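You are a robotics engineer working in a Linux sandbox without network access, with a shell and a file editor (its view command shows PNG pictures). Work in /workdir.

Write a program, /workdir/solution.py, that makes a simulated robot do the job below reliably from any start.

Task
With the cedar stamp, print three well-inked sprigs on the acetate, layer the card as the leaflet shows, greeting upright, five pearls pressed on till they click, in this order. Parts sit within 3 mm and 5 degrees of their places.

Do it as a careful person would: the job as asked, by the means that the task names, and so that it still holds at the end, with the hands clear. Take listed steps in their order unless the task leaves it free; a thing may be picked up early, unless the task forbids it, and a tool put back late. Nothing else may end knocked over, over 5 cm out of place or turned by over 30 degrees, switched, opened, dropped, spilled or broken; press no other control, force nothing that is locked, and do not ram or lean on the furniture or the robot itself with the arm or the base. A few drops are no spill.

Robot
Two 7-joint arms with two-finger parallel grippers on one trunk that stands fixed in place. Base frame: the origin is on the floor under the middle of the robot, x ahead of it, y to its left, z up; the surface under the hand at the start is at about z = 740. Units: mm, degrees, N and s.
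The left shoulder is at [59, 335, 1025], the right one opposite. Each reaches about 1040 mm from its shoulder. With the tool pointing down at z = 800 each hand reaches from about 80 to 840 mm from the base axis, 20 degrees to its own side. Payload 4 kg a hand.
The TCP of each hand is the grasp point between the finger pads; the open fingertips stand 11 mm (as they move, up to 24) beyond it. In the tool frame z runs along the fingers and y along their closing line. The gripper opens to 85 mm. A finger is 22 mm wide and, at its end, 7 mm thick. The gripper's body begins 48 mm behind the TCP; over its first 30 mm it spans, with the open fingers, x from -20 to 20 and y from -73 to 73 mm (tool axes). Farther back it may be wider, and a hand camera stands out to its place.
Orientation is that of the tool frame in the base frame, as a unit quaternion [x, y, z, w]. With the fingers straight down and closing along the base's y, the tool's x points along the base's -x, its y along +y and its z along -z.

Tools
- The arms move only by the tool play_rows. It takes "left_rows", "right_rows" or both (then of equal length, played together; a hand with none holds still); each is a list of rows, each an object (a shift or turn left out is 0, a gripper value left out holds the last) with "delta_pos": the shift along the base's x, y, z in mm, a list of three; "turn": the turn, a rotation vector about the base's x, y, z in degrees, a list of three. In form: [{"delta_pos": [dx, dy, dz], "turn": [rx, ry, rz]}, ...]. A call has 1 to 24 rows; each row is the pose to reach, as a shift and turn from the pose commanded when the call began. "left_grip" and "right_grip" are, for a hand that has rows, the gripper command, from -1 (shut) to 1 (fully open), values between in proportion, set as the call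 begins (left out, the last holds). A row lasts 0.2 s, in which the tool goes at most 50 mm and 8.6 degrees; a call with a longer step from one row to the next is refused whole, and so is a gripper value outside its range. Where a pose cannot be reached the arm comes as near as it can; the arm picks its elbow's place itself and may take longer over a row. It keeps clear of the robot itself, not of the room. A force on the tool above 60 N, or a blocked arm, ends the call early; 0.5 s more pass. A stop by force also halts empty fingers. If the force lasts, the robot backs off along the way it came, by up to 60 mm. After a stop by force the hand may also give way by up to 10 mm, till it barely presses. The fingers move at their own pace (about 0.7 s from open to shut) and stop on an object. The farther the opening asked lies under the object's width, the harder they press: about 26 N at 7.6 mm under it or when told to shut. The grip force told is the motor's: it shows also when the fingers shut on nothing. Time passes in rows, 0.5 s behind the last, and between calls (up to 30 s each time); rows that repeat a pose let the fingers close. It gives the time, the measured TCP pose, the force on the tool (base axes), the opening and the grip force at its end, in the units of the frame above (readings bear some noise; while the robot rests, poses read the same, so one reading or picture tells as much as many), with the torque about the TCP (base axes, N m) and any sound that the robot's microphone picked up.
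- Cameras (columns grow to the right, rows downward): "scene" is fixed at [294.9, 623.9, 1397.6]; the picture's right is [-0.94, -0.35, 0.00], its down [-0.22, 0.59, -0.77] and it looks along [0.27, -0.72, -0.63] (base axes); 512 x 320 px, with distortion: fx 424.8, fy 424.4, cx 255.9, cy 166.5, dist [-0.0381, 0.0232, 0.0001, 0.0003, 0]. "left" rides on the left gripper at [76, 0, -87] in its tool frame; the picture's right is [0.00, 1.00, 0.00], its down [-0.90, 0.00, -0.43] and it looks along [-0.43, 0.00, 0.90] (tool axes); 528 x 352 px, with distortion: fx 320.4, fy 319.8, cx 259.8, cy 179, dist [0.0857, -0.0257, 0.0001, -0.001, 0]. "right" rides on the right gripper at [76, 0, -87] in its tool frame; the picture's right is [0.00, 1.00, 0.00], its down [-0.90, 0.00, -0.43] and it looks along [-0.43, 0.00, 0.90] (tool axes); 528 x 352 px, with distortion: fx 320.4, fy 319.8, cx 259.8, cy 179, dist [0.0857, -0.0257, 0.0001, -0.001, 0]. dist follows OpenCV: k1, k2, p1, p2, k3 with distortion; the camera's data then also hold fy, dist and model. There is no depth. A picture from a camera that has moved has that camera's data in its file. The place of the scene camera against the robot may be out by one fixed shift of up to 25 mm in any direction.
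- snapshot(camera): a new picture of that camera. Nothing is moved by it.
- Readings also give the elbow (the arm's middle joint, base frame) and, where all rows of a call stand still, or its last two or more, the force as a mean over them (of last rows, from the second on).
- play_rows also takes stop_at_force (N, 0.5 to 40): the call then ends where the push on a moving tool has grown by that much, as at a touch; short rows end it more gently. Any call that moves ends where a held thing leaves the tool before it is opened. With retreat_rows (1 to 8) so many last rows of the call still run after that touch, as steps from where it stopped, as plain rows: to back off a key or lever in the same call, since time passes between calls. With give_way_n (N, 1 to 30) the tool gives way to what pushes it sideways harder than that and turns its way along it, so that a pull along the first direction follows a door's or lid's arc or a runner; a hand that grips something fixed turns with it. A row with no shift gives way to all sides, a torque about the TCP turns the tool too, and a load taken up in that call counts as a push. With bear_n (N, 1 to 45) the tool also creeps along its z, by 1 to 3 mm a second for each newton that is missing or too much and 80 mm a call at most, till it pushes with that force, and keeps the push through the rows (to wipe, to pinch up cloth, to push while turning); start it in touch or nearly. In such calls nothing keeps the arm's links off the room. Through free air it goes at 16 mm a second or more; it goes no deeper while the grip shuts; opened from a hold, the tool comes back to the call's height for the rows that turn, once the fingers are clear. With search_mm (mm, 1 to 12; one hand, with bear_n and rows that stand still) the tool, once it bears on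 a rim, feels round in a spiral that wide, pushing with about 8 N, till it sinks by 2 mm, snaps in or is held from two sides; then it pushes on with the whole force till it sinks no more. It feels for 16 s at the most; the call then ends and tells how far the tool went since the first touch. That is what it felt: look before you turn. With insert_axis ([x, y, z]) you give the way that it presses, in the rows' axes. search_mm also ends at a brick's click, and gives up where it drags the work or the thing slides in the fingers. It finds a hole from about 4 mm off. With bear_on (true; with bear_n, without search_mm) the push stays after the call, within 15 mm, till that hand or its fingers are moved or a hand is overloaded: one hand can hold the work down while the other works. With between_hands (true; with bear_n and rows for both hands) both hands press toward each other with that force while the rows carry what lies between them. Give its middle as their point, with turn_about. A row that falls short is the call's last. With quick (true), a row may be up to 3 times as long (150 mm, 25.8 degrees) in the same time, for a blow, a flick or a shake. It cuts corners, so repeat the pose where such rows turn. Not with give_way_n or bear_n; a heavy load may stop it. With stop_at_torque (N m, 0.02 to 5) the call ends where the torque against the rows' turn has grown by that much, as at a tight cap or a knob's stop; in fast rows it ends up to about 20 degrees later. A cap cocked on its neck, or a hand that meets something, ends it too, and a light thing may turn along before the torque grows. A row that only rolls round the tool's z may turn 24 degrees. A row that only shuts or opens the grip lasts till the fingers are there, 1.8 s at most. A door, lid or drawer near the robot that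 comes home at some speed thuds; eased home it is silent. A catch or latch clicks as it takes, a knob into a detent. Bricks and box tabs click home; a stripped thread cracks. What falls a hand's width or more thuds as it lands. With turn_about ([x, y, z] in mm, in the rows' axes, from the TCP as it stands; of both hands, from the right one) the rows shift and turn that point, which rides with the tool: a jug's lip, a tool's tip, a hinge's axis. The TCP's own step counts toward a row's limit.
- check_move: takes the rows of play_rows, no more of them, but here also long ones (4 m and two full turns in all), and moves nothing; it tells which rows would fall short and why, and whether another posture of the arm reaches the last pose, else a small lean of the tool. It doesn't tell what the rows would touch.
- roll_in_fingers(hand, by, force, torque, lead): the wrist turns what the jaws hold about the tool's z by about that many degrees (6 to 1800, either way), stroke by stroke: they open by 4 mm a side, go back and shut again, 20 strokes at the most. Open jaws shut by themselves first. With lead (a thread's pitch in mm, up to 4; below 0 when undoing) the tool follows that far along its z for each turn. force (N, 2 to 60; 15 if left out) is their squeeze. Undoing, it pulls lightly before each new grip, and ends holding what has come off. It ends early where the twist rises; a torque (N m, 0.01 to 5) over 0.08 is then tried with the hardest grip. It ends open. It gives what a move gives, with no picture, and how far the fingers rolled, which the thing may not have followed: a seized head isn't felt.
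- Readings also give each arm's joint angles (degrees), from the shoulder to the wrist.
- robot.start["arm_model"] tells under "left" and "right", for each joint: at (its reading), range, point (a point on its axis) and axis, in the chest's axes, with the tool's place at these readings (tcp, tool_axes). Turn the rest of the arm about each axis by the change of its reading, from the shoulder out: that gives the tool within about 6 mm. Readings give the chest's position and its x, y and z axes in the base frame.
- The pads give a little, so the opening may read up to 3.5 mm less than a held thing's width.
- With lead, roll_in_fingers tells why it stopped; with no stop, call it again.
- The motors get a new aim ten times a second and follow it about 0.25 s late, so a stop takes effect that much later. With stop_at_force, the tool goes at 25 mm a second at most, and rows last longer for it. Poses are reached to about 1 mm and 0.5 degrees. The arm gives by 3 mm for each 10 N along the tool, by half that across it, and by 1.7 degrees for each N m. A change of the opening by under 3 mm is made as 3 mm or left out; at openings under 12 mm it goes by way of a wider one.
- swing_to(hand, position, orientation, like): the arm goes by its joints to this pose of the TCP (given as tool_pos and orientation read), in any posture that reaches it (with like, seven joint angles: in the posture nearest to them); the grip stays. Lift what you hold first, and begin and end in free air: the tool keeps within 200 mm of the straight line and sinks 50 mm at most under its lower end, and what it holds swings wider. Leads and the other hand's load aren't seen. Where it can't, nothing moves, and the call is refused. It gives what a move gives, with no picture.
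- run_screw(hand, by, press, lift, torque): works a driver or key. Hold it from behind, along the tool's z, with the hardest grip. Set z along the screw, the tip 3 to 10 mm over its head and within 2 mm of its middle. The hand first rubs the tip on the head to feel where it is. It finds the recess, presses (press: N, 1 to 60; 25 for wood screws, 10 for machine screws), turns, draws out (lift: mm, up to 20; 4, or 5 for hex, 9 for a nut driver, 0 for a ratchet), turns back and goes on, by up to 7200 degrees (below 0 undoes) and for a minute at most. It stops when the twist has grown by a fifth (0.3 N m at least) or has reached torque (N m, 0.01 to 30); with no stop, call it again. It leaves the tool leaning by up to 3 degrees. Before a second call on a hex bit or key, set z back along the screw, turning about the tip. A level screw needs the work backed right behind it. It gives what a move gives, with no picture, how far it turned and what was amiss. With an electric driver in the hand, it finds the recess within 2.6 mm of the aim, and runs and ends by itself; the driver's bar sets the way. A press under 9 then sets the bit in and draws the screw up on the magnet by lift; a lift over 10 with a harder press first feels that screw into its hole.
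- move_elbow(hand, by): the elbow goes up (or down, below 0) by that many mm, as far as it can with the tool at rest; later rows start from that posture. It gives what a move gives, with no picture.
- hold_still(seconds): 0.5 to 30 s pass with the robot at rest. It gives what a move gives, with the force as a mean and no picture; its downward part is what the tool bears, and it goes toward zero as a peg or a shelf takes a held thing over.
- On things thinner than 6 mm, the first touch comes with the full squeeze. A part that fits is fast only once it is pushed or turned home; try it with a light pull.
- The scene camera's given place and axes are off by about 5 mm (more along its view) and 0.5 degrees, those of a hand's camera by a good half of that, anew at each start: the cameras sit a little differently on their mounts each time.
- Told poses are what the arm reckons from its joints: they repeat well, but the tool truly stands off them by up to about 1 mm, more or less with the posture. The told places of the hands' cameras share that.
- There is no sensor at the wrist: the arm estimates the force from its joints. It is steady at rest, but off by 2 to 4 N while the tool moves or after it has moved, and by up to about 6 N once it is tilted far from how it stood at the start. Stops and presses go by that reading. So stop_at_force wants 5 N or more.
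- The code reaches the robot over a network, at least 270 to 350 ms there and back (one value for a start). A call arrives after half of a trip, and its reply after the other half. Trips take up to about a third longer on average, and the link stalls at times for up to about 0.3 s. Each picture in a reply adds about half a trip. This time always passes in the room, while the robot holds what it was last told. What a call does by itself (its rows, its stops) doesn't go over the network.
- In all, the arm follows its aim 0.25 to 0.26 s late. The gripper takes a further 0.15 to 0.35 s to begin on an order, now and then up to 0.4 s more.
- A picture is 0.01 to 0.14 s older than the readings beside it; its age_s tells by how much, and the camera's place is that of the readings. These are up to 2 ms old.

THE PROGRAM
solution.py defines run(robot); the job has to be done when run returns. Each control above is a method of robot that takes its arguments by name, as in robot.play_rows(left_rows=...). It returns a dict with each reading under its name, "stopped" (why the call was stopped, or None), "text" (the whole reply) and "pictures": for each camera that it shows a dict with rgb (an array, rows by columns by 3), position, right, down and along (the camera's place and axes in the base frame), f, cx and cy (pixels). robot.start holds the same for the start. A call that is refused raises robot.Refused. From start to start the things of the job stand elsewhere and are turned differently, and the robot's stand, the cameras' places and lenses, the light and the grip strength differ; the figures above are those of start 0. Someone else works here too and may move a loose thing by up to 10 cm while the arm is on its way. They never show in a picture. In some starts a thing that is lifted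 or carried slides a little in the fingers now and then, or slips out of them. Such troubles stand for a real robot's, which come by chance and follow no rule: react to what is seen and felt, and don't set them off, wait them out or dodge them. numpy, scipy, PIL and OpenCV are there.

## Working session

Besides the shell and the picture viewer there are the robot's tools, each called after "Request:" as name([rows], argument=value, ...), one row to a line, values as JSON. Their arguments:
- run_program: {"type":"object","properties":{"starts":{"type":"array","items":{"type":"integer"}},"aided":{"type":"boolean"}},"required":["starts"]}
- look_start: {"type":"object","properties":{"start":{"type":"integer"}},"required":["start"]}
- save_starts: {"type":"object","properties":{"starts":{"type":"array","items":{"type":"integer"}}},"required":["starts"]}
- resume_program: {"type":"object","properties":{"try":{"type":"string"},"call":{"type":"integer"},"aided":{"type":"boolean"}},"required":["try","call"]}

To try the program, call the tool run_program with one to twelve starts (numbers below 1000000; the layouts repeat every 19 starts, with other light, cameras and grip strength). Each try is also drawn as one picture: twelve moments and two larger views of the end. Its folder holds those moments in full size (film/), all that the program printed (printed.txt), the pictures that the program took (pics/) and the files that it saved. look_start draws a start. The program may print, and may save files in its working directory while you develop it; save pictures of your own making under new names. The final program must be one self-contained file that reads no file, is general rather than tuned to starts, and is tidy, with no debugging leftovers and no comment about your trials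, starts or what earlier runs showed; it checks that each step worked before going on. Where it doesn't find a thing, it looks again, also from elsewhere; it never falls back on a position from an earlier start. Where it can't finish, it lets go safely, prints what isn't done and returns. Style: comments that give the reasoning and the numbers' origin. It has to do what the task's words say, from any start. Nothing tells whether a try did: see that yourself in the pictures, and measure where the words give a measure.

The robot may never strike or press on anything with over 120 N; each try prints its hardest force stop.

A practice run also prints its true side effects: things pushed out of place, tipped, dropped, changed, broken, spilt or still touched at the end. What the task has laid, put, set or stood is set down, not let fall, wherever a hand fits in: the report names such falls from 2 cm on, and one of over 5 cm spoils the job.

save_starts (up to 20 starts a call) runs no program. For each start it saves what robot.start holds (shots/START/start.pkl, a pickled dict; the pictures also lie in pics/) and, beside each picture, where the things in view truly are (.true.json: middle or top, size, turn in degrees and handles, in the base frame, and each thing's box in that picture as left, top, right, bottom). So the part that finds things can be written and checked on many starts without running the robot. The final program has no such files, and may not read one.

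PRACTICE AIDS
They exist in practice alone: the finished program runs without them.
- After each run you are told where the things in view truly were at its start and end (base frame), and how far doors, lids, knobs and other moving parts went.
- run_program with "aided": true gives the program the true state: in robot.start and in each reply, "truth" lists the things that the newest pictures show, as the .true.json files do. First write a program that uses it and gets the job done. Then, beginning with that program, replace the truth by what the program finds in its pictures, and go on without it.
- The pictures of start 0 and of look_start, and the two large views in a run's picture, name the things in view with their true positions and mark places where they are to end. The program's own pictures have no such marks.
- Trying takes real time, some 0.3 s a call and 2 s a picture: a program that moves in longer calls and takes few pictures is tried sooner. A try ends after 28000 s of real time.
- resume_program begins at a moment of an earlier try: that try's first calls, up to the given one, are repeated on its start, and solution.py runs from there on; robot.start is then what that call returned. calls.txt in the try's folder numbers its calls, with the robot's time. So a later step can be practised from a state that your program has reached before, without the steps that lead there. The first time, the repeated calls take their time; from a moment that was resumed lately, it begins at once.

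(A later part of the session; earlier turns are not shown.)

```bash
cd /workdir; cat src/a.py src/d.py
```

```text
"""Window card: stamp three sprigs, stack the layers on the pegs, press five pearls on.

Everything is found with the hand cameras. A colour template gives a thing's rough
place, and its known outline, fitted to the picture's edges, gives its pose. The holes
leave under 1 mm of play round the pegs, so a held layer and the card are measured in
one picture, where most errors of camera and arm cancel.

Units are mm, degrees and N. A pose is a 4 x 4 matrix in the base frame. A thing's own
frame has its origin in the middle of its top face, x towards the card's upper edge,
y to the card's left and z up. A hand's frame is the tool's, turned so that z points up
as well: the fingers close along y, and the camera looks towards +x.
"""
import contextlib
import functools
import itertools
from dataclasses import dataclass, replace

import cv2
import numpy as np
from scipy.ndimage import gaussian_filter1d, median_filter
from scipy.spatial import cKDTree
from scipy.spatial.transform import Rotation

inv = np.linalg.inv
norm = np.linalg.norm


class Trouble(Exception):
    """A step could not be done; the text says why."""


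class Lost(Trouble):
    """A thing is nowhere to be seen."""


class Dropped(Trouble):
    """What the hand held is gone."""


# ---------------------------------------------------------------- poses

def pose(x=0.0, y=0.0, z=0.0, yaw=0.0, pitch=0.0, roll=0.0):
    matrix = np.eye(4)
    matrix[:3, :3] = Rotation.from_euler("ZYX", [yaw, pitch, roll], degrees=True).as_matrix()
    matrix[:3, 3] = x, y, z
    return matrix


def from_vector(vector):
    """The pose for a shift and a rotation vector."""
    matrix = np.eye(4)
    matrix[:3, :3] = cv2.Rodrigues(np.radians(np.asarray(vector[3:6], float)))[0]
    matrix[:3, 3] = vector[:3]
    return matrix


def to_vector(matrix):
    return np.r_[matrix[:3, 3], Rotation.from_matrix(matrix[:3, :3]).as_rotvec(degrees=True)]


def carry(frame, points):
    """Points given in a frame, in that frame's parent."""
    return np.asarray(points, float) @ frame[:3, :3].T + frame[:3, 3]


def shifted(frame, x=0.0, y=0.0, z=0.0):
    """A pose moved along the base's axes."""
    return pose(x, y, z) @ frame


def wrap(angle):
    return (angle + 180) % 360 - 180


def yaw_of(frame):
    return np.degrees(np.arctan2(frame[1, 0], frame[0, 0]))


def tilt_of(frame):
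    return np.degrees(np.arccos(np.clip(frame[2, 2], -1, 1)))


def levelled(frame, z=None):
    return pose(frame[0, 3], frame[1, 3], frame[2, 3] if z is None else z, yaw_of(frame))


def gap(first, second):
    """How far two poses are apart: (mm, degrees)."""
    vector = to_vector(inv(first) @ second)
    return norm(vector[:3]), norm(vector[3:])


def grid(half_x, half_y, step, z=0.0):
    """Points of a plane, as rows along x and columns along y, centred on the origin."""
    xs, ys = (np.arange(-int(half / step), int(half / step) + 1) * step for half in (half_x, half_y))
    x, y = np.meshgrid(xs, ys, indexing="ij")
    return np.dstack([x, y, np.full(x.shape, z)])


def corners(half_x, half_y, *heights):
    return list(itertools.product((-half_x, half_x), (-half_y, half_y), heights))


def in_box(points, x, y, half_x, half_y):
    return (abs(points[..., 0] - x) <= half_x) & (abs(points[..., 1] - y) <= half_y)


def least_squares(misfit, prior, start, noise, rounds=4):
    """Gauss-Newton. Misfits well beyond the noise lose their weight; priors never do.

    The errors along an outline are far from independent, so however many samples there
    are, they count as 30.
    """
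    def both(x):
        return np.r_[misfit(x) / noise, prior(x)]

    x = np.array(start, float)
    count = len(misfit(x))
    for _ in range(rounds):
        errors = both(x)
        slopes = np.array([both(x + 0.02 * axis) - errors for axis in np.eye(len(x))]).T / 0.02
        weights = np.ones(len(errors))
        weights[:count] = min(1, 30 / max(count, 1)) / (1 + (errors[:count] / 2) ** 2) ** 2
        weighted = slopes.T * weights
        x -= np.linalg.solve(weighted @ slopes, weighted @ errors)
    return x



# ---------------------------------------------------------------- arms

FLIP = pose(pitch=180)  # from a hand's frame to the tool's, and back
TOUCH = 6               # N; the force reading is off by up to 4 N while the arm moves
REACH = 722             # shoulder to wrist; upper arm and forearm make 735 mm
TWISTS = 15, 325        # the last joint's range of 350 degrees, less what the elbow's posture takes
LEANS = -30, 55         # about the closing line; further, the camera or the wrist nears the table
ROLL = 30               # across that line; further, the fingers' links near the table


class Arm:
    def __init__(self, robot, name):
        self.robot, self.name, self.side = robot, name, 1 if name == "left" else -1
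        model = robot.start["arm_model"][name]
        self.shoulder = np.add(robot.start["chest position"], model["point"][1])
        self.hand_length = norm(np.subtract(model["tcp"], model["point"][5]))
        self.held = None   # the thing in the fingers
        self.hold = None   # its pose in the hand's frame
        self.heard = ""
        self.read(robot.start)
        self.camera = Camera(robot.start["pictures"][name], self.pose)

    def read(self, reply):
        tool = pose(*reply[self.name + "_tool_pos"])
        tool[:3, :3] = Rotation.from_quat(reply[self.name + "_orientation"]).as_matrix()
        self.pose = tool @ FLIP
        self.opening = reply[self.name + "_grip_width"]
        self.squeeze = reply[self.name + "_finger_force"]
        self.heard += str(reply.get("heard") or "")

    def look(self):
        data = self.robot.snapshot(camera=self.name)["pictures"][self.name]
        return Picture(data, self.camera, self.pose[:3, 3], self.opening)

    def posture(self, frames):
        """For hand poses: how far the wrist is from the shoulder, its bearing from there,
        and how far the last joint is wound up."""
        wrist = frames[..., :3, 3] + self.hand_length * frames[..., :3, 2] - self.shoulder
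        bearing = np.degrees(np.arctan2(wrist[..., 1], wrist[..., 0]))
        # The yaw that is left once the hand is swung upright by the shortest way.
        yaw = np.degrees(np.arctan2(frames[..., 1, 0] - frames[..., 0, 1], frames[..., 0, 0] + frames[..., 1, 1]))
        return norm(wrist, axis=-1), bearing, (self.side * (yaw - bearing) + 10) % 360 - 10

    def strain(self, frames):
        """A cost for hand poses: 0 well within the arm's range, infinite outside it."""
        reach, _, twist = self.posture(frames)
        slack = np.minimum(twist - TWISTS[0], TWISTS[1] - twist)
        cost = np.maximum(reach - 690, 0) / 20 + np.maximum(25 - slack, 0) / 25
        lean, roll = np.degrees(np.arcsin([-frames[..., 2, 0], abs(frames[..., 2, 1])]))
        able = (reach <= REACH) & (slack >= 0) & (LEANS[0] <= lean) & (lean <= LEANS[1]) & (roll <= ROLL)
        return np.where(able, cost + (roll / 7) ** 2, np.inf)

    def coordinates(self, frame):
        """Place, lean about the base's x and y, and yaw. On a straight line between two sets of
        these the wrist goes straight as well, and the last joint never passes its stop."""
        _, bearing, twist = self.posture(frame)
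        axis = np.cross(UP, frame[:3, 2])
        lean = axis / (norm(axis) + 1e-12) * tilt_of(frame)
        return np.r_[frame[:3, 3], lean[:2], bearing + self.side * twist]

    def play(self, frames, opening=None, guard=None):
        """Goes through poses, one a row. Returns whether it got to the last without a touch."""
        rows = [{"delta_pos": (frame[:3, 3] - self.pose[:3, 3]).tolist(),
                 "turn": to_vector(frame @ inv(self.pose))[3:].tolist()} for frame in frames]
        order = {self.name + "_rows": rows}
        if opening is not None:
            order[self.name + "_grip"] = float(np.clip(opening / 42.5 - 1, -1, 1))
        if guard:
            order["stop_at_force"] = guard
        return self.run(order)

    def run(self, order):
        reply = self.robot.play_rows(**order)
        self.read(reply)
        if self.held and self.squeeze < 3:  # sliding or falling? The fingers need a second to tell.
            self.read(self.robot.hold_still(seconds=1))
        if self.held and (self.opening < 4 or self.squeeze < 3):
            thing = self.held
            thing.known, thing.fallen = False, True
            self.let_go()
            raise Dropped(f"the {thing.shape.name} slipped out of the fingers")
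        return not reply["stopped"]

    def move(self, target, pace=35, opening=None, guard=None):
        """Goes straight to a pose, pace mm a row. Returns False if it met something or fell short."""
        while True:
            start = self.coordinates(self.pose)
            way = self.coordinates(target) - start
            count = int(np.ceil(max(norm(way[:3]) / pace, norm(way[3:]) / 7.5, 1)))
            rows = min(count, 22)  # keeps a call's turn under 180 degrees
            stations = start + np.outer(np.arange(1, rows + 1) / count, way)
            frames = [from_vector([*station[:5], 0]) @ pose(yaw=station[5]) for station in stations]
            if not self.play(frames, opening, guard) or gap(self.pose, frames[-1])[0] > 12:
                return False
            if rows == count:
                return True

    def travel(self, target, height, opening=None):
        """Up to a height of the TCP, across, and down."""
        def go(station, opening):
            if not self.move(station, opening=opening):
                raise Trouble(f"the {self.name} arm cannot get to {np.round(station[:3, 3])}")

        if height - self.pose[2, 3] > 2:
            go(shifted(self.pose, z=height - self.pose[2, 3]), None)
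        if height - target[2, 3] > 2:
            go(shifted(target, z=height - target[2, 3]), opening)
        go(target, opening)

    def rise(self, by, pace=15):
        """Goes up, as far as it can. Under load the arm has given way, and falls short by that at first."""
        target = shifted(self.pose, z=by)
        self.move(target, pace)
        if target[2, 3] - self.pose[2, 3] > 3:
            self.move(target, pace)

    def lower(self, target, pace=1.0, guard=TOUCH):
        """A slow, guarded move. The stop comes 0.25 s late, so 1 mm a row adds about 4 N."""
        return self.move(target, pace, guard=guard)

    def settle(self, target, points=((0, 0, 0),), tolerance=0.45):
        """Corrects until points of the hand's frame are over their places at a target pose.
        Returns False if it met something.

        The joints stick and then jump by up to 1 mm, so a small error is ordered only in part.
        """
        for _ in range(6):
            error = carry(target, points) - carry(self.pose, points)
            if norm(error[:, :2], axis=1).max() < tolerance and abs(error[:, 2]).max() < 1.2:
                break
            step = to_vector(inv(self.pose) @ target)
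            if not self.lower(self.pose @ from_vector(step * (0.6 if abs(error).max() < 1.5 else 1)), 3):
                return False
        return True

    def grip(self, opening):
        self.play([self.pose], opening)

    def take(self, width, share):
        """Grips with a share of the full strength. The squeeze sets in 1 mm under a thing's
        width, and is full 9 mm further."""
        self.grip(width - 1 - 9 * share if share < 1 else 0)
        return -2 < self.opening - width < 4 and self.squeeze > 3

    def let_go(self, clearance=9):
        thing, self.held = self.held, None
        thing.frame = self.pose @ self.hold
        self.grip(max(self.opening, thing.shape.width) + clearance)

    def bear(self, force, seconds):
        self.run({self.name + "_rows": [{}] * int(seconds / 0.2), "bear_n": force})

    def rest_pose(self):
        return pose(450, self.side * 410, 1000, self.side * 90)

    def unfold(self):
        """Takes the elbow-up posture for which the ranges above hold."""
        target = shifted(self.rest_pose(), 30, -self.side * 80, 20) @ FLIP
        self.read(self.robot.swing_to(hand=self.name, position=target[:3, 3].tolist(), like=[0, 20, 0, 85, 0, 75, 90],
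                                      orientation=Rotation.from_matrix(target[:3, :3]).as_quat().tolist()))

    def park(self):
        if self.side * self.pose[1, 3] < 300 or self.pose[2, 3] < 950:
            if self.pose[2, 3] < 840:
                self.move(shifted(self.pose, z=845 - self.pose[2, 3]))
            self.move(self.rest_pose(), 45)
```

```bash
cd /workdir; cat src/c.py
```

```text
# ---------------------------------------------------------------- the things

# Sizes were measured in calibrated pictures, heights by touch.
BOARD_THICK, RAIL_HIGH, CARD_THICK = 6, 9, 5
PEGS = [(x, y) for x in (-56, 56) for y in (56, -56)]
PEG_RADIUS, HOLE_RADIUS = 3.0, 3.75
SHOULDER, PIN_TOP = 23, 31  # above the card: there a peg narrows to a pin, and the pin ends
PEARL_RADIUS, PEARL_HIGH = 8, 16
# The sprig's pairs of twigs: root on the stem, reach to the side, rise towards the tip.
SPRIG_TWIGS = [(-10.4, 10.8, 7.2), (-5.8, 11.7, 9.2), (-0.9, 9.6, 9.8), (3.7, 6.5, 8.7), (7.4, 3.0, 7.2)]

# Colours as ranges of (lightness, red over green, green over blue) against the wood.
GOLD = (-2, 2), (-0.2, 0.4), (0.3, 3)
RED = (-2, 1), (0.28, 3), (-1, 0.3)
GREEN = (-1.4, 0.2), (-1.5, -0.3), (-0.06, 0.6)
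WHITE = (-0.15, 2), (-0.22, 0.0), (-0.5, -0.07)
PAPER = (-0.5, 0.4), (-0.16, -0.035), (-0.01, 0.18)
DARK = (-4, -0.6), (-0.7, 0.1), (-0.6, 0.6)
UP = np.array([0.0, 0.0, 1.0])


def likeness(colours, ranges):
    """1 inside the ranges, 0 outside, with a soft border."""
    low, high = np.array(ranges).T
    return np.clip(0.5 + np.minimum(colours - low, high - colours) / [0.2, 0.05, 0.06], 0, 1).prod(-1)


# An outline is an array of samples, each (point, direction out of the material, tangent).

def box_outline(half_x, half_y, outward=1):
    samples = []
    for normal, far, half in (((1, 0, 0), half_x, half_y), ((0, 1, 0), half_y, half_x),
                              ((-1, 0, 0), half_x, half_y), ((0, -1, 0), half_y, half_x)):
        normal, tangent = np.array(normal), np.cross(UP, normal)
        for along in np.linspace(2 - half, half - 2, int(min(half, 20 + half / 4))):
            samples.append((far * normal + along * tangent, outward * normal, tangent))
    return np.array(samples, float)


def arc_outline(centre, radius, first, second, span, count, outward=1):
    """A circle's arc in the plane of two unit vectors, up to span degrees each side of the first."""
    angles = np.radians(np.linspace(-span, span, count))[:, None]
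    radial = np.cos(angles) * first + np.sin(angles) * second
    tangent = np.cos(angles) * second - np.sin(angles) * first
    return np.stack([centre + radius * radial, outward * radial, tangent], 1)


def post_outline(foot, radius, height, eye):
    """Both flanks and the foot of an upright cylinder, as an eye sees them."""
    toward = (eye - foot) * [1, 1, 0] + 1e-6
    toward /= norm(toward)
    side = np.cross(UP, toward)
    left, right = ([(foot + sign * radius * side + z * UP, sign * side, UP)
                    for z in np.linspace(1, height - 1, 8)] for sign in (1, -1))
    arc = arc_outline(foot, radius, toward if eye[2] > foot[2] else -toward, side, 80, 14)
    arc[:, 1] -= UP
    return np.concatenate([right[::-1], arc, left])


@dataclass(frozen=True)
class Slab:
    """A flat thing with a rectangular top."""
    name: str
    half_x: float
    half_y: float
    thick: float
    colour: tuple
    period: int           # the turn after which it looks the same
    holes: tuple = ()
    window: float = 0     # half the width of a frame's opening
    squash: float = 0     # how much narrower it gets in the fingers
    marks: tuple = ()     # patches (x, y, half x, half y, colour channel, least step from the plain face)

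    @property
    def rim_colour(self):
        return self.colour

    @property
    def width(self):
        """What the fingers span: the narrow way across, or one rim of a frame."""
        return self.half_x - self.window if self.window else 2 * min(self.half_x, self.half_y)

    def face(self, points, margin=0.0):
        inside = in_box(points, 0, 0, self.half_x + margin, self.half_y + margin)
        return inside & ~in_box(points, 0, 0, self.window - margin, self.window - margin) if self.window else inside

    def outline(self, eye):
        pieces = [box_outline(self.half_x, self.half_y)]
        if self.window:
            pieces.append(box_outline(self.window, self.window, -1))
        pieces += [arc_outline((x, y, 0), HOLE_RADIUS, *np.eye(3)[:2], 171, 20, -1) for x, y in self.holes]
        return np.concatenate(pieces)


class Card(Slab):
    """The card back. Its paper hardly differs from the wood, so its pegs are its outline."""

    rim_colour = GOLD

    def outline(self, eye):
        # Blur lifts a dark peg's foot: by parallax the paper lies 0.3 mm under it.
        return np.concatenate([post_outline(np.array([x, y, 0.3]), PEG_RADIUS, SHOULDER - 2, eye)
                               for x, y in PEGS])


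class Pearl(Slab):
    """A cylinder under a half sphere. Its flanks mirror the board and look a little thin."""

    def face(self, points, margin=0.0):
        return norm(points[..., :2], axis=-1) <= PEARL_RADIUS + margin

    def outline(self, eye):
        middle = -PEARL_RADIUS * UP
        ray = (middle - eye) / norm(middle - eye)
        crown = UP - ray[2] * ray + 1e-6
        crown /= norm(crown)
        return np.concatenate([post_outline(-PEARL_HIGH * UP, PEARL_RADIUS - 0.2, PEARL_HIGH - PEARL_RADIUS, eye),
                               arc_outline(middle, PEARL_RADIUS, crown, np.cross(ray, crown), 85, 18)])


def holes_at(x):
    return (x, 56), (x, -56)


CARD = Card("card back", 67.5, 67.5, CARD_THICK, PAPER, 90)
GREEN_BAND = Slab("green band", 15, 67.5, 5, GREEN, 360, holes_at(3.5))
RED_BAND = Slab("red band", 21, 67.5, 5, RED, 360, holes_at(-9.5))
WINDOW = Slab("acetate window", 67.5, 67.5, 9, WHITE, 90, tuple(PEGS), 47.25)
GOLD_FRAME = Slab("gold frame", 67.5, 67.5, 4, GOLD, 90, tuple(PEGS), 47.25)
HOLLY = Slab("holly band", 11.5, 67.5, 4, WHITE, 180, holes_at(0), squash=0.7,
             marks=((0, 25, 3, 8, 1, -0.15), (0, -25, 3, 8, 1, -0.15)))  # two green leaves
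GREETING = Slab("greeting band", 11.5, 67.5, 4, WHITE, 360, holes_at(0),
                marks=((-1, 47, 2, 1, 0, -0.2), (-2, 0, 4, 37, 1, 0.04)))  # dark tree on the left, red words
BLANK = Slab("blank band", 11.5, 67.5, 4, WHITE, 180, holes_at(0))  # either of these two, face down
STAMP = Slab("stamp", 20, 18, 23.7, (), 360)
PAD = Slab("ink pad", 34, 48, 5, DARK, 180)  # the tin, which is its outline; the felt stands on that
PEARL = Pearl("pearl", PEARL_RADIUS, PEARL_RADIUS, PEARL_HIGH, RED, 1)
# A toppled pearl, dome towards -x, in a level frame on top of the middle of its flank.
ON_ITS_SIDE = pose(-3, 0, -PEARL_RADIUS, pitch=-90) @ pose(z=PEARL_RADIUS)


@dataclass(eq=False)
class Thing:
    shape: Slab
    frame: np.ndarray     # where it was last seen
    known: bool = False
    fallen: bool = False  # it may lean, or lie on top of something
    home: np.ndarray = None  # where it was first taken from

    @property
    def toppled(self):
        return tilt_of(self.frame) > 60

    @property
    def footing(self):
        """Its pose, but for a toppled pearl the level frame on its flank."""
        return self.frame @ inv(ON_ITS_SIDE) if self.toppled else self.frame


# ---------------------------------------------------------------- fitting

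def crest(before, at, after):
    """Where a parabola through three samples peaks, from the middle one."""
    return np.clip((after - before) / (2 * (2 * at - before - after) + 1e-9), -0.5, 0.5)


def find_edges(picture, frame, shape, reach):
    """Where the picture has edges within reach mm of a shape's outline.

    Returns the outline's points, their edge pixels, the edges' normals, and how many
    samples were in view. Of several edges, the one with the thing's own colour just
    inside it wins, which tells a top face's rim from its side's foot and its shadow.
    """
    eye = carry(inv(frame), picture.eye[:3, 3])
    outline = shape.outline(eye)
    if shape.holes:  # the upper side of a leaning layer is lit like its top, so the far rim is what shows
        lit = (outline[:, 1] @ frame[2, :3] > 0.35) & (((eye - outline[:, 0]) * outline[:, 1]).sum(1) > 0)
        outline[lit, 0, 2] -= shape.thick
    points, outward, tangent = carry(frame, outline[:, 0]), *np.moveaxis(outline[:, 1:] @ frame[:3, :3].T, 1, 0)
    pixels, inner = picture.project(points), picture.project(points - 2 * outward)
    normals = (picture.project(points + 0.1 * tangent) - pixels)[:, ::-1] * [1, -1]
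    normals *= (np.sign((normals * (pixels - inner)).sum(1)) / (norm(normals, axis=1) + 1e-9))[:, None]
    width = max(2.0, reach * picture.focal[0] / norm(frame[:3, 3] - picture.eye[:3, 3]))
    steps = np.arange(-int(2 * width) - 6, int(2 * width) + 7) / 2
    tracks = pixels[:, None] + steps[:, None] * normals[:, None]
    clear = picture.at(picture.clear, tracks) > 0
    seen = clear[:, abs(steps) <= 2].all(1)
    if seen.sum() < 10:
        return outline[:0, 0], pixels[:0], normals[:0], 0
    tracks, clear, normals = tracks[seen], clear[seen], normals[seen]
    behind = np.roll(picture.colours_at(tracks)[0], 5, axis=1)
    if reach > 2 and shape.rim_colour:
        alike = likeness(behind, shape.rim_colour)
    else:  # close to the truth, the thing's colour can be read on the spot
        own = median_filter(picture.colours_at(inner[seen])[0], (11, 1), mode="nearest")
        alike = np.exp(-0.5 * (((behind - own[:, None]) / [0.35, 0.15, 0.15]) ** 2).sum(2))
    rgb = picture.at(picture.rgb, tracks)
    slope = norm(gaussian_filter1d(rgb, 1.2, 1, order=1), axis=2) / (rgb.mean((1, 2))[:, None] + 30)
    peak = (slope >= np.roll(slope, 1, 1)) & (slope > np.roll(slope, -1, 1)) & (slope > 0.012)  # over the grain
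    score = peak * clear * (abs(steps) <= width) * np.sqrt(slope) * np.exp(-0.5 * (steps / width) ** 2) * (0.03 + alike)
    rows, best = np.arange(len(score)), score.argmax(1).clip(1, len(steps) - 2)
    between = crest(*(slope[rows, best + k] for k in (-1, 0, 1))) / 2
    found = score[rows, best] > 0
    hits = tracks[rows, best] + between[:, None] * normals
    return outline[seen, 0][found], hits[found], normals[found], int(seen.sum())


def edge_misfit(picture, frame, edges, eye=None):
    points, hits, normals, _ = edges
    return ((picture.project(carry(frame, points), eye) - hits) * normals).sum(1)


@dataclass
class Fit:
    frame: np.ndarray
    match: float  # share of the features in view that lie where the pose says
    seen: float   # share of the features that is in view


def fit_outline(pictures, shape, guess, spread, reaches=(5, 3, 1.5, 1), pivot=np.eye(4)):
    """The pose near a guess at which a shape's outline lies on the pictures' edges.

    spread is how far the guess may be out, along and about the axes of a pivot on the thing.
    Blur makes a bright thing look a little too wide, and so too near; that width is a seventh
    unknown (pixels).
    """
    before, after = guess @ pivot, inv(pivot)

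    def frame(x):
        return before @ from_vector(x) @ after

    def misfit(x):
        return np.concatenate([edge_misfit(p, frame(x), found) for p, found in zip(pictures, edges)]) + x[6]

    x = np.zeros(7)
    for reach in reaches:
        edges = [find_edges(picture, frame(x), shape, reach) for picture in pictures]
        seen = sum(found[3] for found in edges)
        if not seen:
            return Fit(guess, 0.0, 0.0)
        x = least_squares(misfit, lambda x: x / [*spread, 0.3], x, 0.5 * reach)
    match = (abs(misfit(x)) < 0.9 * reaches[-1]).sum() / seen
    return Fit(frame(x), match, seen / len(pictures) / len(shape.outline(UP)))


def calibrate(pictures, fits, height):
    """Finds a camera's mounting error from fits of the pegs seen from several sides.

    Returns the card's fit, with the match of the worst view. The card's height is given,
    as the views cannot tell it from the camera's.
    """
    camera, card = pictures[0].camera, levelled(fits[0].frame, height)
    edges = [find_edges(picture, fit.frame, CARD, 1) for picture, fit in zip(pictures, fits)]
    spread = [4, 4, 4, 0.6, 0.6, 0.6, 9, 9, 9]  # twice the mounts' told scatter; the card is free

    def misfits(x):
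        frame = card @ pose(x[6], x[7], 0, x[8])
        mount = camera.on_hand @ from_vector(x[:6])
        return [edge_misfit(picture, frame, found, picture.hand @ mount) for picture, found in zip(pictures, edges)]

    camera.learn_offset(pictures)
    x = np.r_[camera.error, 0, 0, 0]
    for noise in (20, 3, 0.5):
        x = least_squares(lambda x: np.concatenate(misfits(x)), lambda x: x / spread, x, noise)
    camera.error = x[:6]
    match = min((abs(errors) < 1.5).sum() / max(found[3], 1) for errors, found in zip(misfits(x), edges))
    return Fit(card @ pose(x[6], x[7], 0, x[8]), match, 1.0)


# ---------------------------------------------------------------- searching

def sprig(points, width):
    """The sprig, tip towards +x, drawn with lines of that width: 1 on a line, 0 off it."""
    t = np.linspace(0, 1, 60)[:, None]
    lines = [np.hstack([31.5 * t - 16.2, 0 * t])]
    lines += [np.hstack([root + rise * t ** 1.5, reach * t]) for root, reach, rise in SPRIG_TWIGS]
    folded = np.stack([points[..., 0], abs(points[..., 1])], -1)
    return np.exp(-0.5 * (cKDTree(np.vstack(lines)).query(folded)[0] / width) ** 2).astype(np.float32)


def detail(image, seen, fine, coarse):
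    """What is left of an image between two blurs (pixels): lines without light and shade."""
    seen = seen.astype(np.float32)
    fine, coarse = (cv2.GaussianBlur(image * seen, (0, 0), s) / (cv2.GaussianBlur(seen, (0, 0), s) + 1e-3)
                    for s in (fine, coarse))
    return (fine - coarse) * seen


class Pattern:
    """A drawing on a thing's top. Small patches of it are found in a picture one by one,
    so that it may be partly hidden."""

    STEP = 0.35  # about a pixel of a close picture

    def __init__(self, points, image, patch):
        self.points, self.image, self.half = points, image, int(patch / 2 / self.STEP)
        inner = np.zeros(image.shape, np.uint8)
        inner[self.half:-self.half, self.half:-self.half] = 1
        spots = cv2.goodFeaturesToTrack(image, 150, 0.03, self.half * 0.7, mask=inner, blockSize=self.half)
        self.spots = [] if spots is None else spots[:, 0, ::-1].astype(int)

    @classmethod
    def learn(cls, pictures, frames, half_x, half_y, patch):
        points = grid(half_x, half_y, cls.STEP)
        views = [cls.lines(picture, carry(frame, points)) for picture, frame in zip(pictures, frames)]
        return cls(points, np.mean([lines for lines, _ in views], 0), patch)

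    @staticmethod
    def lines(picture, points):
        colours, seen = picture.colours(points)
        return detail(colours[..., 0], seen, 0.7, 6), seen

    def find_patches(self, picture, frame, reach):
        """The drawing's points, the pixels where they were found, and how many were in view."""
        slack = int(reach / self.STEP) + 1
        half_x, half_y = self.points[-1, -1, :2] + (slack + 0.5) * self.STEP
        view, seen = self.lines(picture, carry(frame, grid(half_x, half_y, self.STEP)))
        points, moves, count = [], [], 0
        for i, j in self.spots:
            top, left, size = i - self.half, j - self.half, 2 * self.half + 1
            area = np.s_[top:top + size + 2 * slack, left:left + size + 2 * slack]
            if seen[area].mean() < 0.9:
                continue
            count += 1
            scores = cv2.matchTemplate(view[area], self.image[top:top + size, left:left + size], cv2.TM_CCOEFF_NORMED)
            a, b = np.unravel_index(scores.argmax(), scores.shape)
            if scores[a, b] > 0.55 and 0 < a < 2 * slack and 0 < b < 2 * slack:
                points.append(self.points[i, j])
                peak = a + crest(*scores[a - 1:a + 2, b]), b + crest(*scores[a, b - 1:b + 2])
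                moves.append((peak[0] - slack, peak[1] - slack, 0))
        points, moves = np.reshape(points, (-1, 3)), np.reshape(moves, (-1, 3))
        return points, picture.project(carry(frame, points + moves * self.STEP)), count

    def fit(self, pictures, guess, spread, reaches=(3, 1.2)):
        def misfit(x):
            return np.concatenate([(picture.project(carry(guess @ from_vector(x), points)) - hits).ravel()
                                   for picture, (points, hits, _) in zip(pictures, found)])

        x = np.zeros(6)
        for reach in reaches:
            found = [self.find_patches(picture, guess @ from_vector(x), reach) for picture in pictures]
            if sum(len(points) for points, _, _ in found) < 5:
                return Fit(guess, 0.0, 0.0)
            for noise in (reach, 0.3):
                x = least_squares(misfit, lambda x: x / spread, x, noise)
        good = (norm(misfit(x).reshape(-1, 2), axis=1) < 1).sum()
        in_view = sum(count for _, _, count in found)
        return Fit(guess @ from_vector(x), good / in_view, good / len(pictures) / len(self.spots))


@functools.cache
def drawn_sprig():
    points = grid(18, 15, Pattern.STEP)
    return Pattern(points, detail(-sprig(points, 0.6), np.ones(points.shape[:2]), 0.7, 6), 11)


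@functools.cache
def templates(shape):
    """(grid step, [(yaw, template)]) for a shape at every turn that looks different."""
    if shape is STAMP:
        points = grid(14, 14, 1)  # within the top at any turn
        drawings = [(yaw, -sprig(carry(pose(yaw=-yaw), points), 0.9)) for yaw in range(0, 360, 6)]
        return 1, [(yaw, detail(drawn, np.ones_like(drawn), 0.3, 2.5)) for yaw, drawn in drawings]
    step = 1 if shape is PEARL else 2
    radius = np.hypot(shape.half_x, shape.half_y) + 10
    turned = []
    for yaw in range(0, min(shape.period, 180), 3):
        points = carry(pose(yaw=-yaw), grid(radius, radius, step))
        face, ring = shape.face(points), shape.face(points, 9) & ~shape.face(points, 4)
        turned.append((yaw, (face / face.sum() - ring / ring.sum()).astype(np.float32)))
    return step, turned


def candidates(picture, shape, height, count):
    """Rough poses at a height, best first, anywhere in a picture.

    A place scores where the shape's face has its colour and the ring round it has not.
    The stamp is as pale as the board, so it is told by the sprig drawn on its top.
    """
    step, turned = templates(shape)
    margin = len(turned[0][1]) // 2
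    span = 1.2 * (picture.eye[2, 3] - height) + margin * step  # as far as the lens sees from up there
    points = grid(span, span, step) + (*picture.hand[:2, 3], height)
    colours, seen = picture.colours(points)
    if not seen.any():
        return []
    box = tuple(slice(max(ks.min() - margin, 0), ks.max() + margin + 1) for ks in np.nonzero(seen))
    points, colours, seen = points[box], colours[box], seen[box]
    if min(seen.shape) <= 2 * margin:
        return []
    if shape is STAMP:  # hard edges are clipped, and noise keeps blank places from matching by chance
        evidence = detail(colours[..., 0], seen, 0.6, 2.5).clip(-0.1, 0.1)
        evidence = evidence + np.random.default_rng(0).normal(0, 0.01, seen.shape)
        method = cv2.TM_CCOEFF_NORMED
    else:
        evidence, method = np.where(seen, likeness(colours, shape.colour), 0.2), cv2.TM_CCORR
    scores = np.array([cv2.matchTemplate(evidence.astype(np.float32), t, method) for _, t in turned])
    best, yaws, found = scores.max(0), scores.argmax(0), []
    while len(found) < count and best.max() > 0.3:
        i, j = np.unravel_index(best.argmax(), best.shape)
        found.append(pose(*points[i + margin, j + margin], turned[yaws[i, j]][0]))
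        cv2.circle(best, (int(j), int(i)), int(max(min(shape.half_x, 25) + 6, shape.half_y / 2) / step), 0, -1)
    return found


def marks_shown(picture, shape, frame):
    """Whether a band bears its own decoration, the right way round, or none if it is to be blank."""
    def patch(x, y, half_x, half_y):
        colours, seen = picture.colours(carry(frame @ pose(x, y), grid(half_x, half_y, 0.5)))
        return colours[seen] if seen.mean() > 0.5 else np.full((1, 3), np.nan)

    if shape is BLANK:
        return patch(0, 0, 6, 40)[:, 1].std() < 0.02
    for x, y, half_x, half_y, channel, least in shape.marks:
        plain = np.median(np.vstack([patch(side, y, 0.5, half_y + 4) for side in (-9, 9)]), 0)
        if not (patch(x, y, half_x, half_y).mean(0) - plain)[channel] / least >= 1:
            return False
    return True


def shows_print(picture, frame):
    """Whether there is a sprig on the film. Wet ink may shine, so its lightness tells nothing,
    but it is at least 0.04 cooler in hue than the wood beside it."""
    points = grid(19, 16, 0.5)
    colours, seen = picture.colours(carry(frame, points))
    warmth = colours[..., 1] + colours[..., 2]
    on, off = seen & (sprig(points, 1) > 0.5), seen & (sprig(points, 2) < 0.3)
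    return on.any() and off.any() and warmth[on].mean() - np.median(warmth[off]) < -0.02


def colour_share(picture, shape, points):
    colours, shown = picture.colours(points)
    return likeness(colours[shown], shape.colour).sum() / max(shown.sum(), 1)


def refine(pictures, shape, guess, seen=0.6, fallen=False):
    """The fit of a resting thing near a guess, or None if the pictures do not bear it out."""
    picture, least = pictures[-1], 0.72
    if shape is STAMP:
        spread = [4, 4, 5, 8, 8, 6] if fallen else [4, 4, 0.5, 0.2, 0.2, 6]
        fit = drawn_sprig().fit(pictures, guess, spread, (2.2, 1.2))
        return fit if fit.seen > 0.45 else None
    if shape is PEARL and tilt_of(guess) > 60:
        # It may as well be wedged at any angle, so little more is asked than a red lump of its size.
        fit = fit_outline(pictures, shape, guess, [5, 5, 3, 0.1, 0.1, 20], (4, 2.5, 1.5, 1), inv(ON_ITS_SIDE))
        least = 0.3
        if colour_share(picture, shape, carry(fit.frame @ inv(ON_ITS_SIDE), grid(4, 5, 1, -PEARL_RADIUS))) < 0.6:
            return None
    elif shape is PEARL:  # too small to show its height; a fold of red cloth can match three quarters of it
        fit = fit_outline(pictures, shape, guess, [5, 5, 0.3, 0.1, 0.1, 0.1], (4, 2.5, 1.5, 1))
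        least = least if fallen else 0.85
    elif shape is PAD:  # black on black: its edges do not show its height
        fit, least = fit_outline(pictures, shape, guess, [8, 8, 0.5, 0.3, 0.3, 5], (5, 3, 2)), 0.6
        fit.match *= colour_share(picture, shape, carry(fit.frame, grid(shape.half_x - 3, shape.half_y - 3, 3)))
    else:
        fit = fit_outline(pictures, shape, guess, [8, 8, 10, 8, 8, 5] if fallen else [8, 8, 6, 3, 3, 5])
    return fit if fit.match > least and fit.seen > seen and marks_shown(picture, shape, fit.frame) else None


def guesses(picture, shape, rough, floor, fallen):
    """Yields the poses in which a thing may lie at a place in a picture, the likeliest first."""
    if shape is PEARL:  # the place is that of its middle
        upright = shifted(picture.at_height(rough, floor + PEARL_RADIUS), z=PEARL_RADIUS)
        yield upright
        for yaw in range(0, 360, 30) if fallen else ():
            yield upright @ pose(yaw=yaw) @ pose(2) @ ON_ITS_SIDE
        return
    if shape is CARD:  # its pegs are so thin that a guess must be good to 3 mm
        for x, y in itertools.product((0, -4, 4), repeat=2):
            yield shifted(picture.at_height(rough, floor + shape.thick), x, y)
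        return
    ways = [pose()]  # their z lifts the guess along the line of sight
    if fallen:  # on top of something, or on an edge of it
        leans = (0, 0), (0, 14), (0, -14), (14, 0), (-14, 0)
        ways = [pose(0, 0, lift, 0, *lean) for lean in leans for lift in (0, 12, 24)]
        if shape.holes and not shape.window:  # a band propped against pegs, whose rough place is less sure
            ways += [pose(side * x, y, 12, 0, side * 45) for y in (0, -6, 6) for x in (0, 3) for side in (1, -1)]
    top = floor + shape.thick + (RAIL_HIGH / 2 if shape.holes else 0)
    for way, turn in itertools.product(ways, (0, 180) if shape.period == 360 and shape.holes else (0,)):
        yield picture.at_height(rough, top + way[2, 3]) @ pose(yaw=turn) @ shifted(way, z=-way[2, 3])


def recognise(picture, thing, floor, seen=0.6):
    """Yields the fits of a thing in a picture, best first.

    floor(point) is the height of what lies under a point. Of the turns that look alike,
    a fit has the one nearest to the last pose's.
    """
    shape = thing.shape
    height = floor(thing.frame[:3, 3]) + (PEARL_RADIUS if shape is PEARL else shape.thick + 3)
    for rough in candidates(picture, shape, height, 12 if shape is PEARL else 6):
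        fits = []
        for guess in guesses(picture, shape, rough, floor(rough[:3, 3]), thing.fallen):
            fits += filter(None, [refine([picture], shape, guess, seen, thing.fallen)])
            if fits and fits[-1].match > 0.95 and shape is not PEARL:
                break
        if fits:
            fit = max(fits, key=lambda fit: fit.match)
            if tilt_of(fit.frame) < 60:
                turns = round(wrap(yaw_of(thing.footing) - yaw_of(fit.frame)) / shape.period)
                fit.frame = fit.frame @ pose(yaw=turns * shape.period)
            yield fit
```

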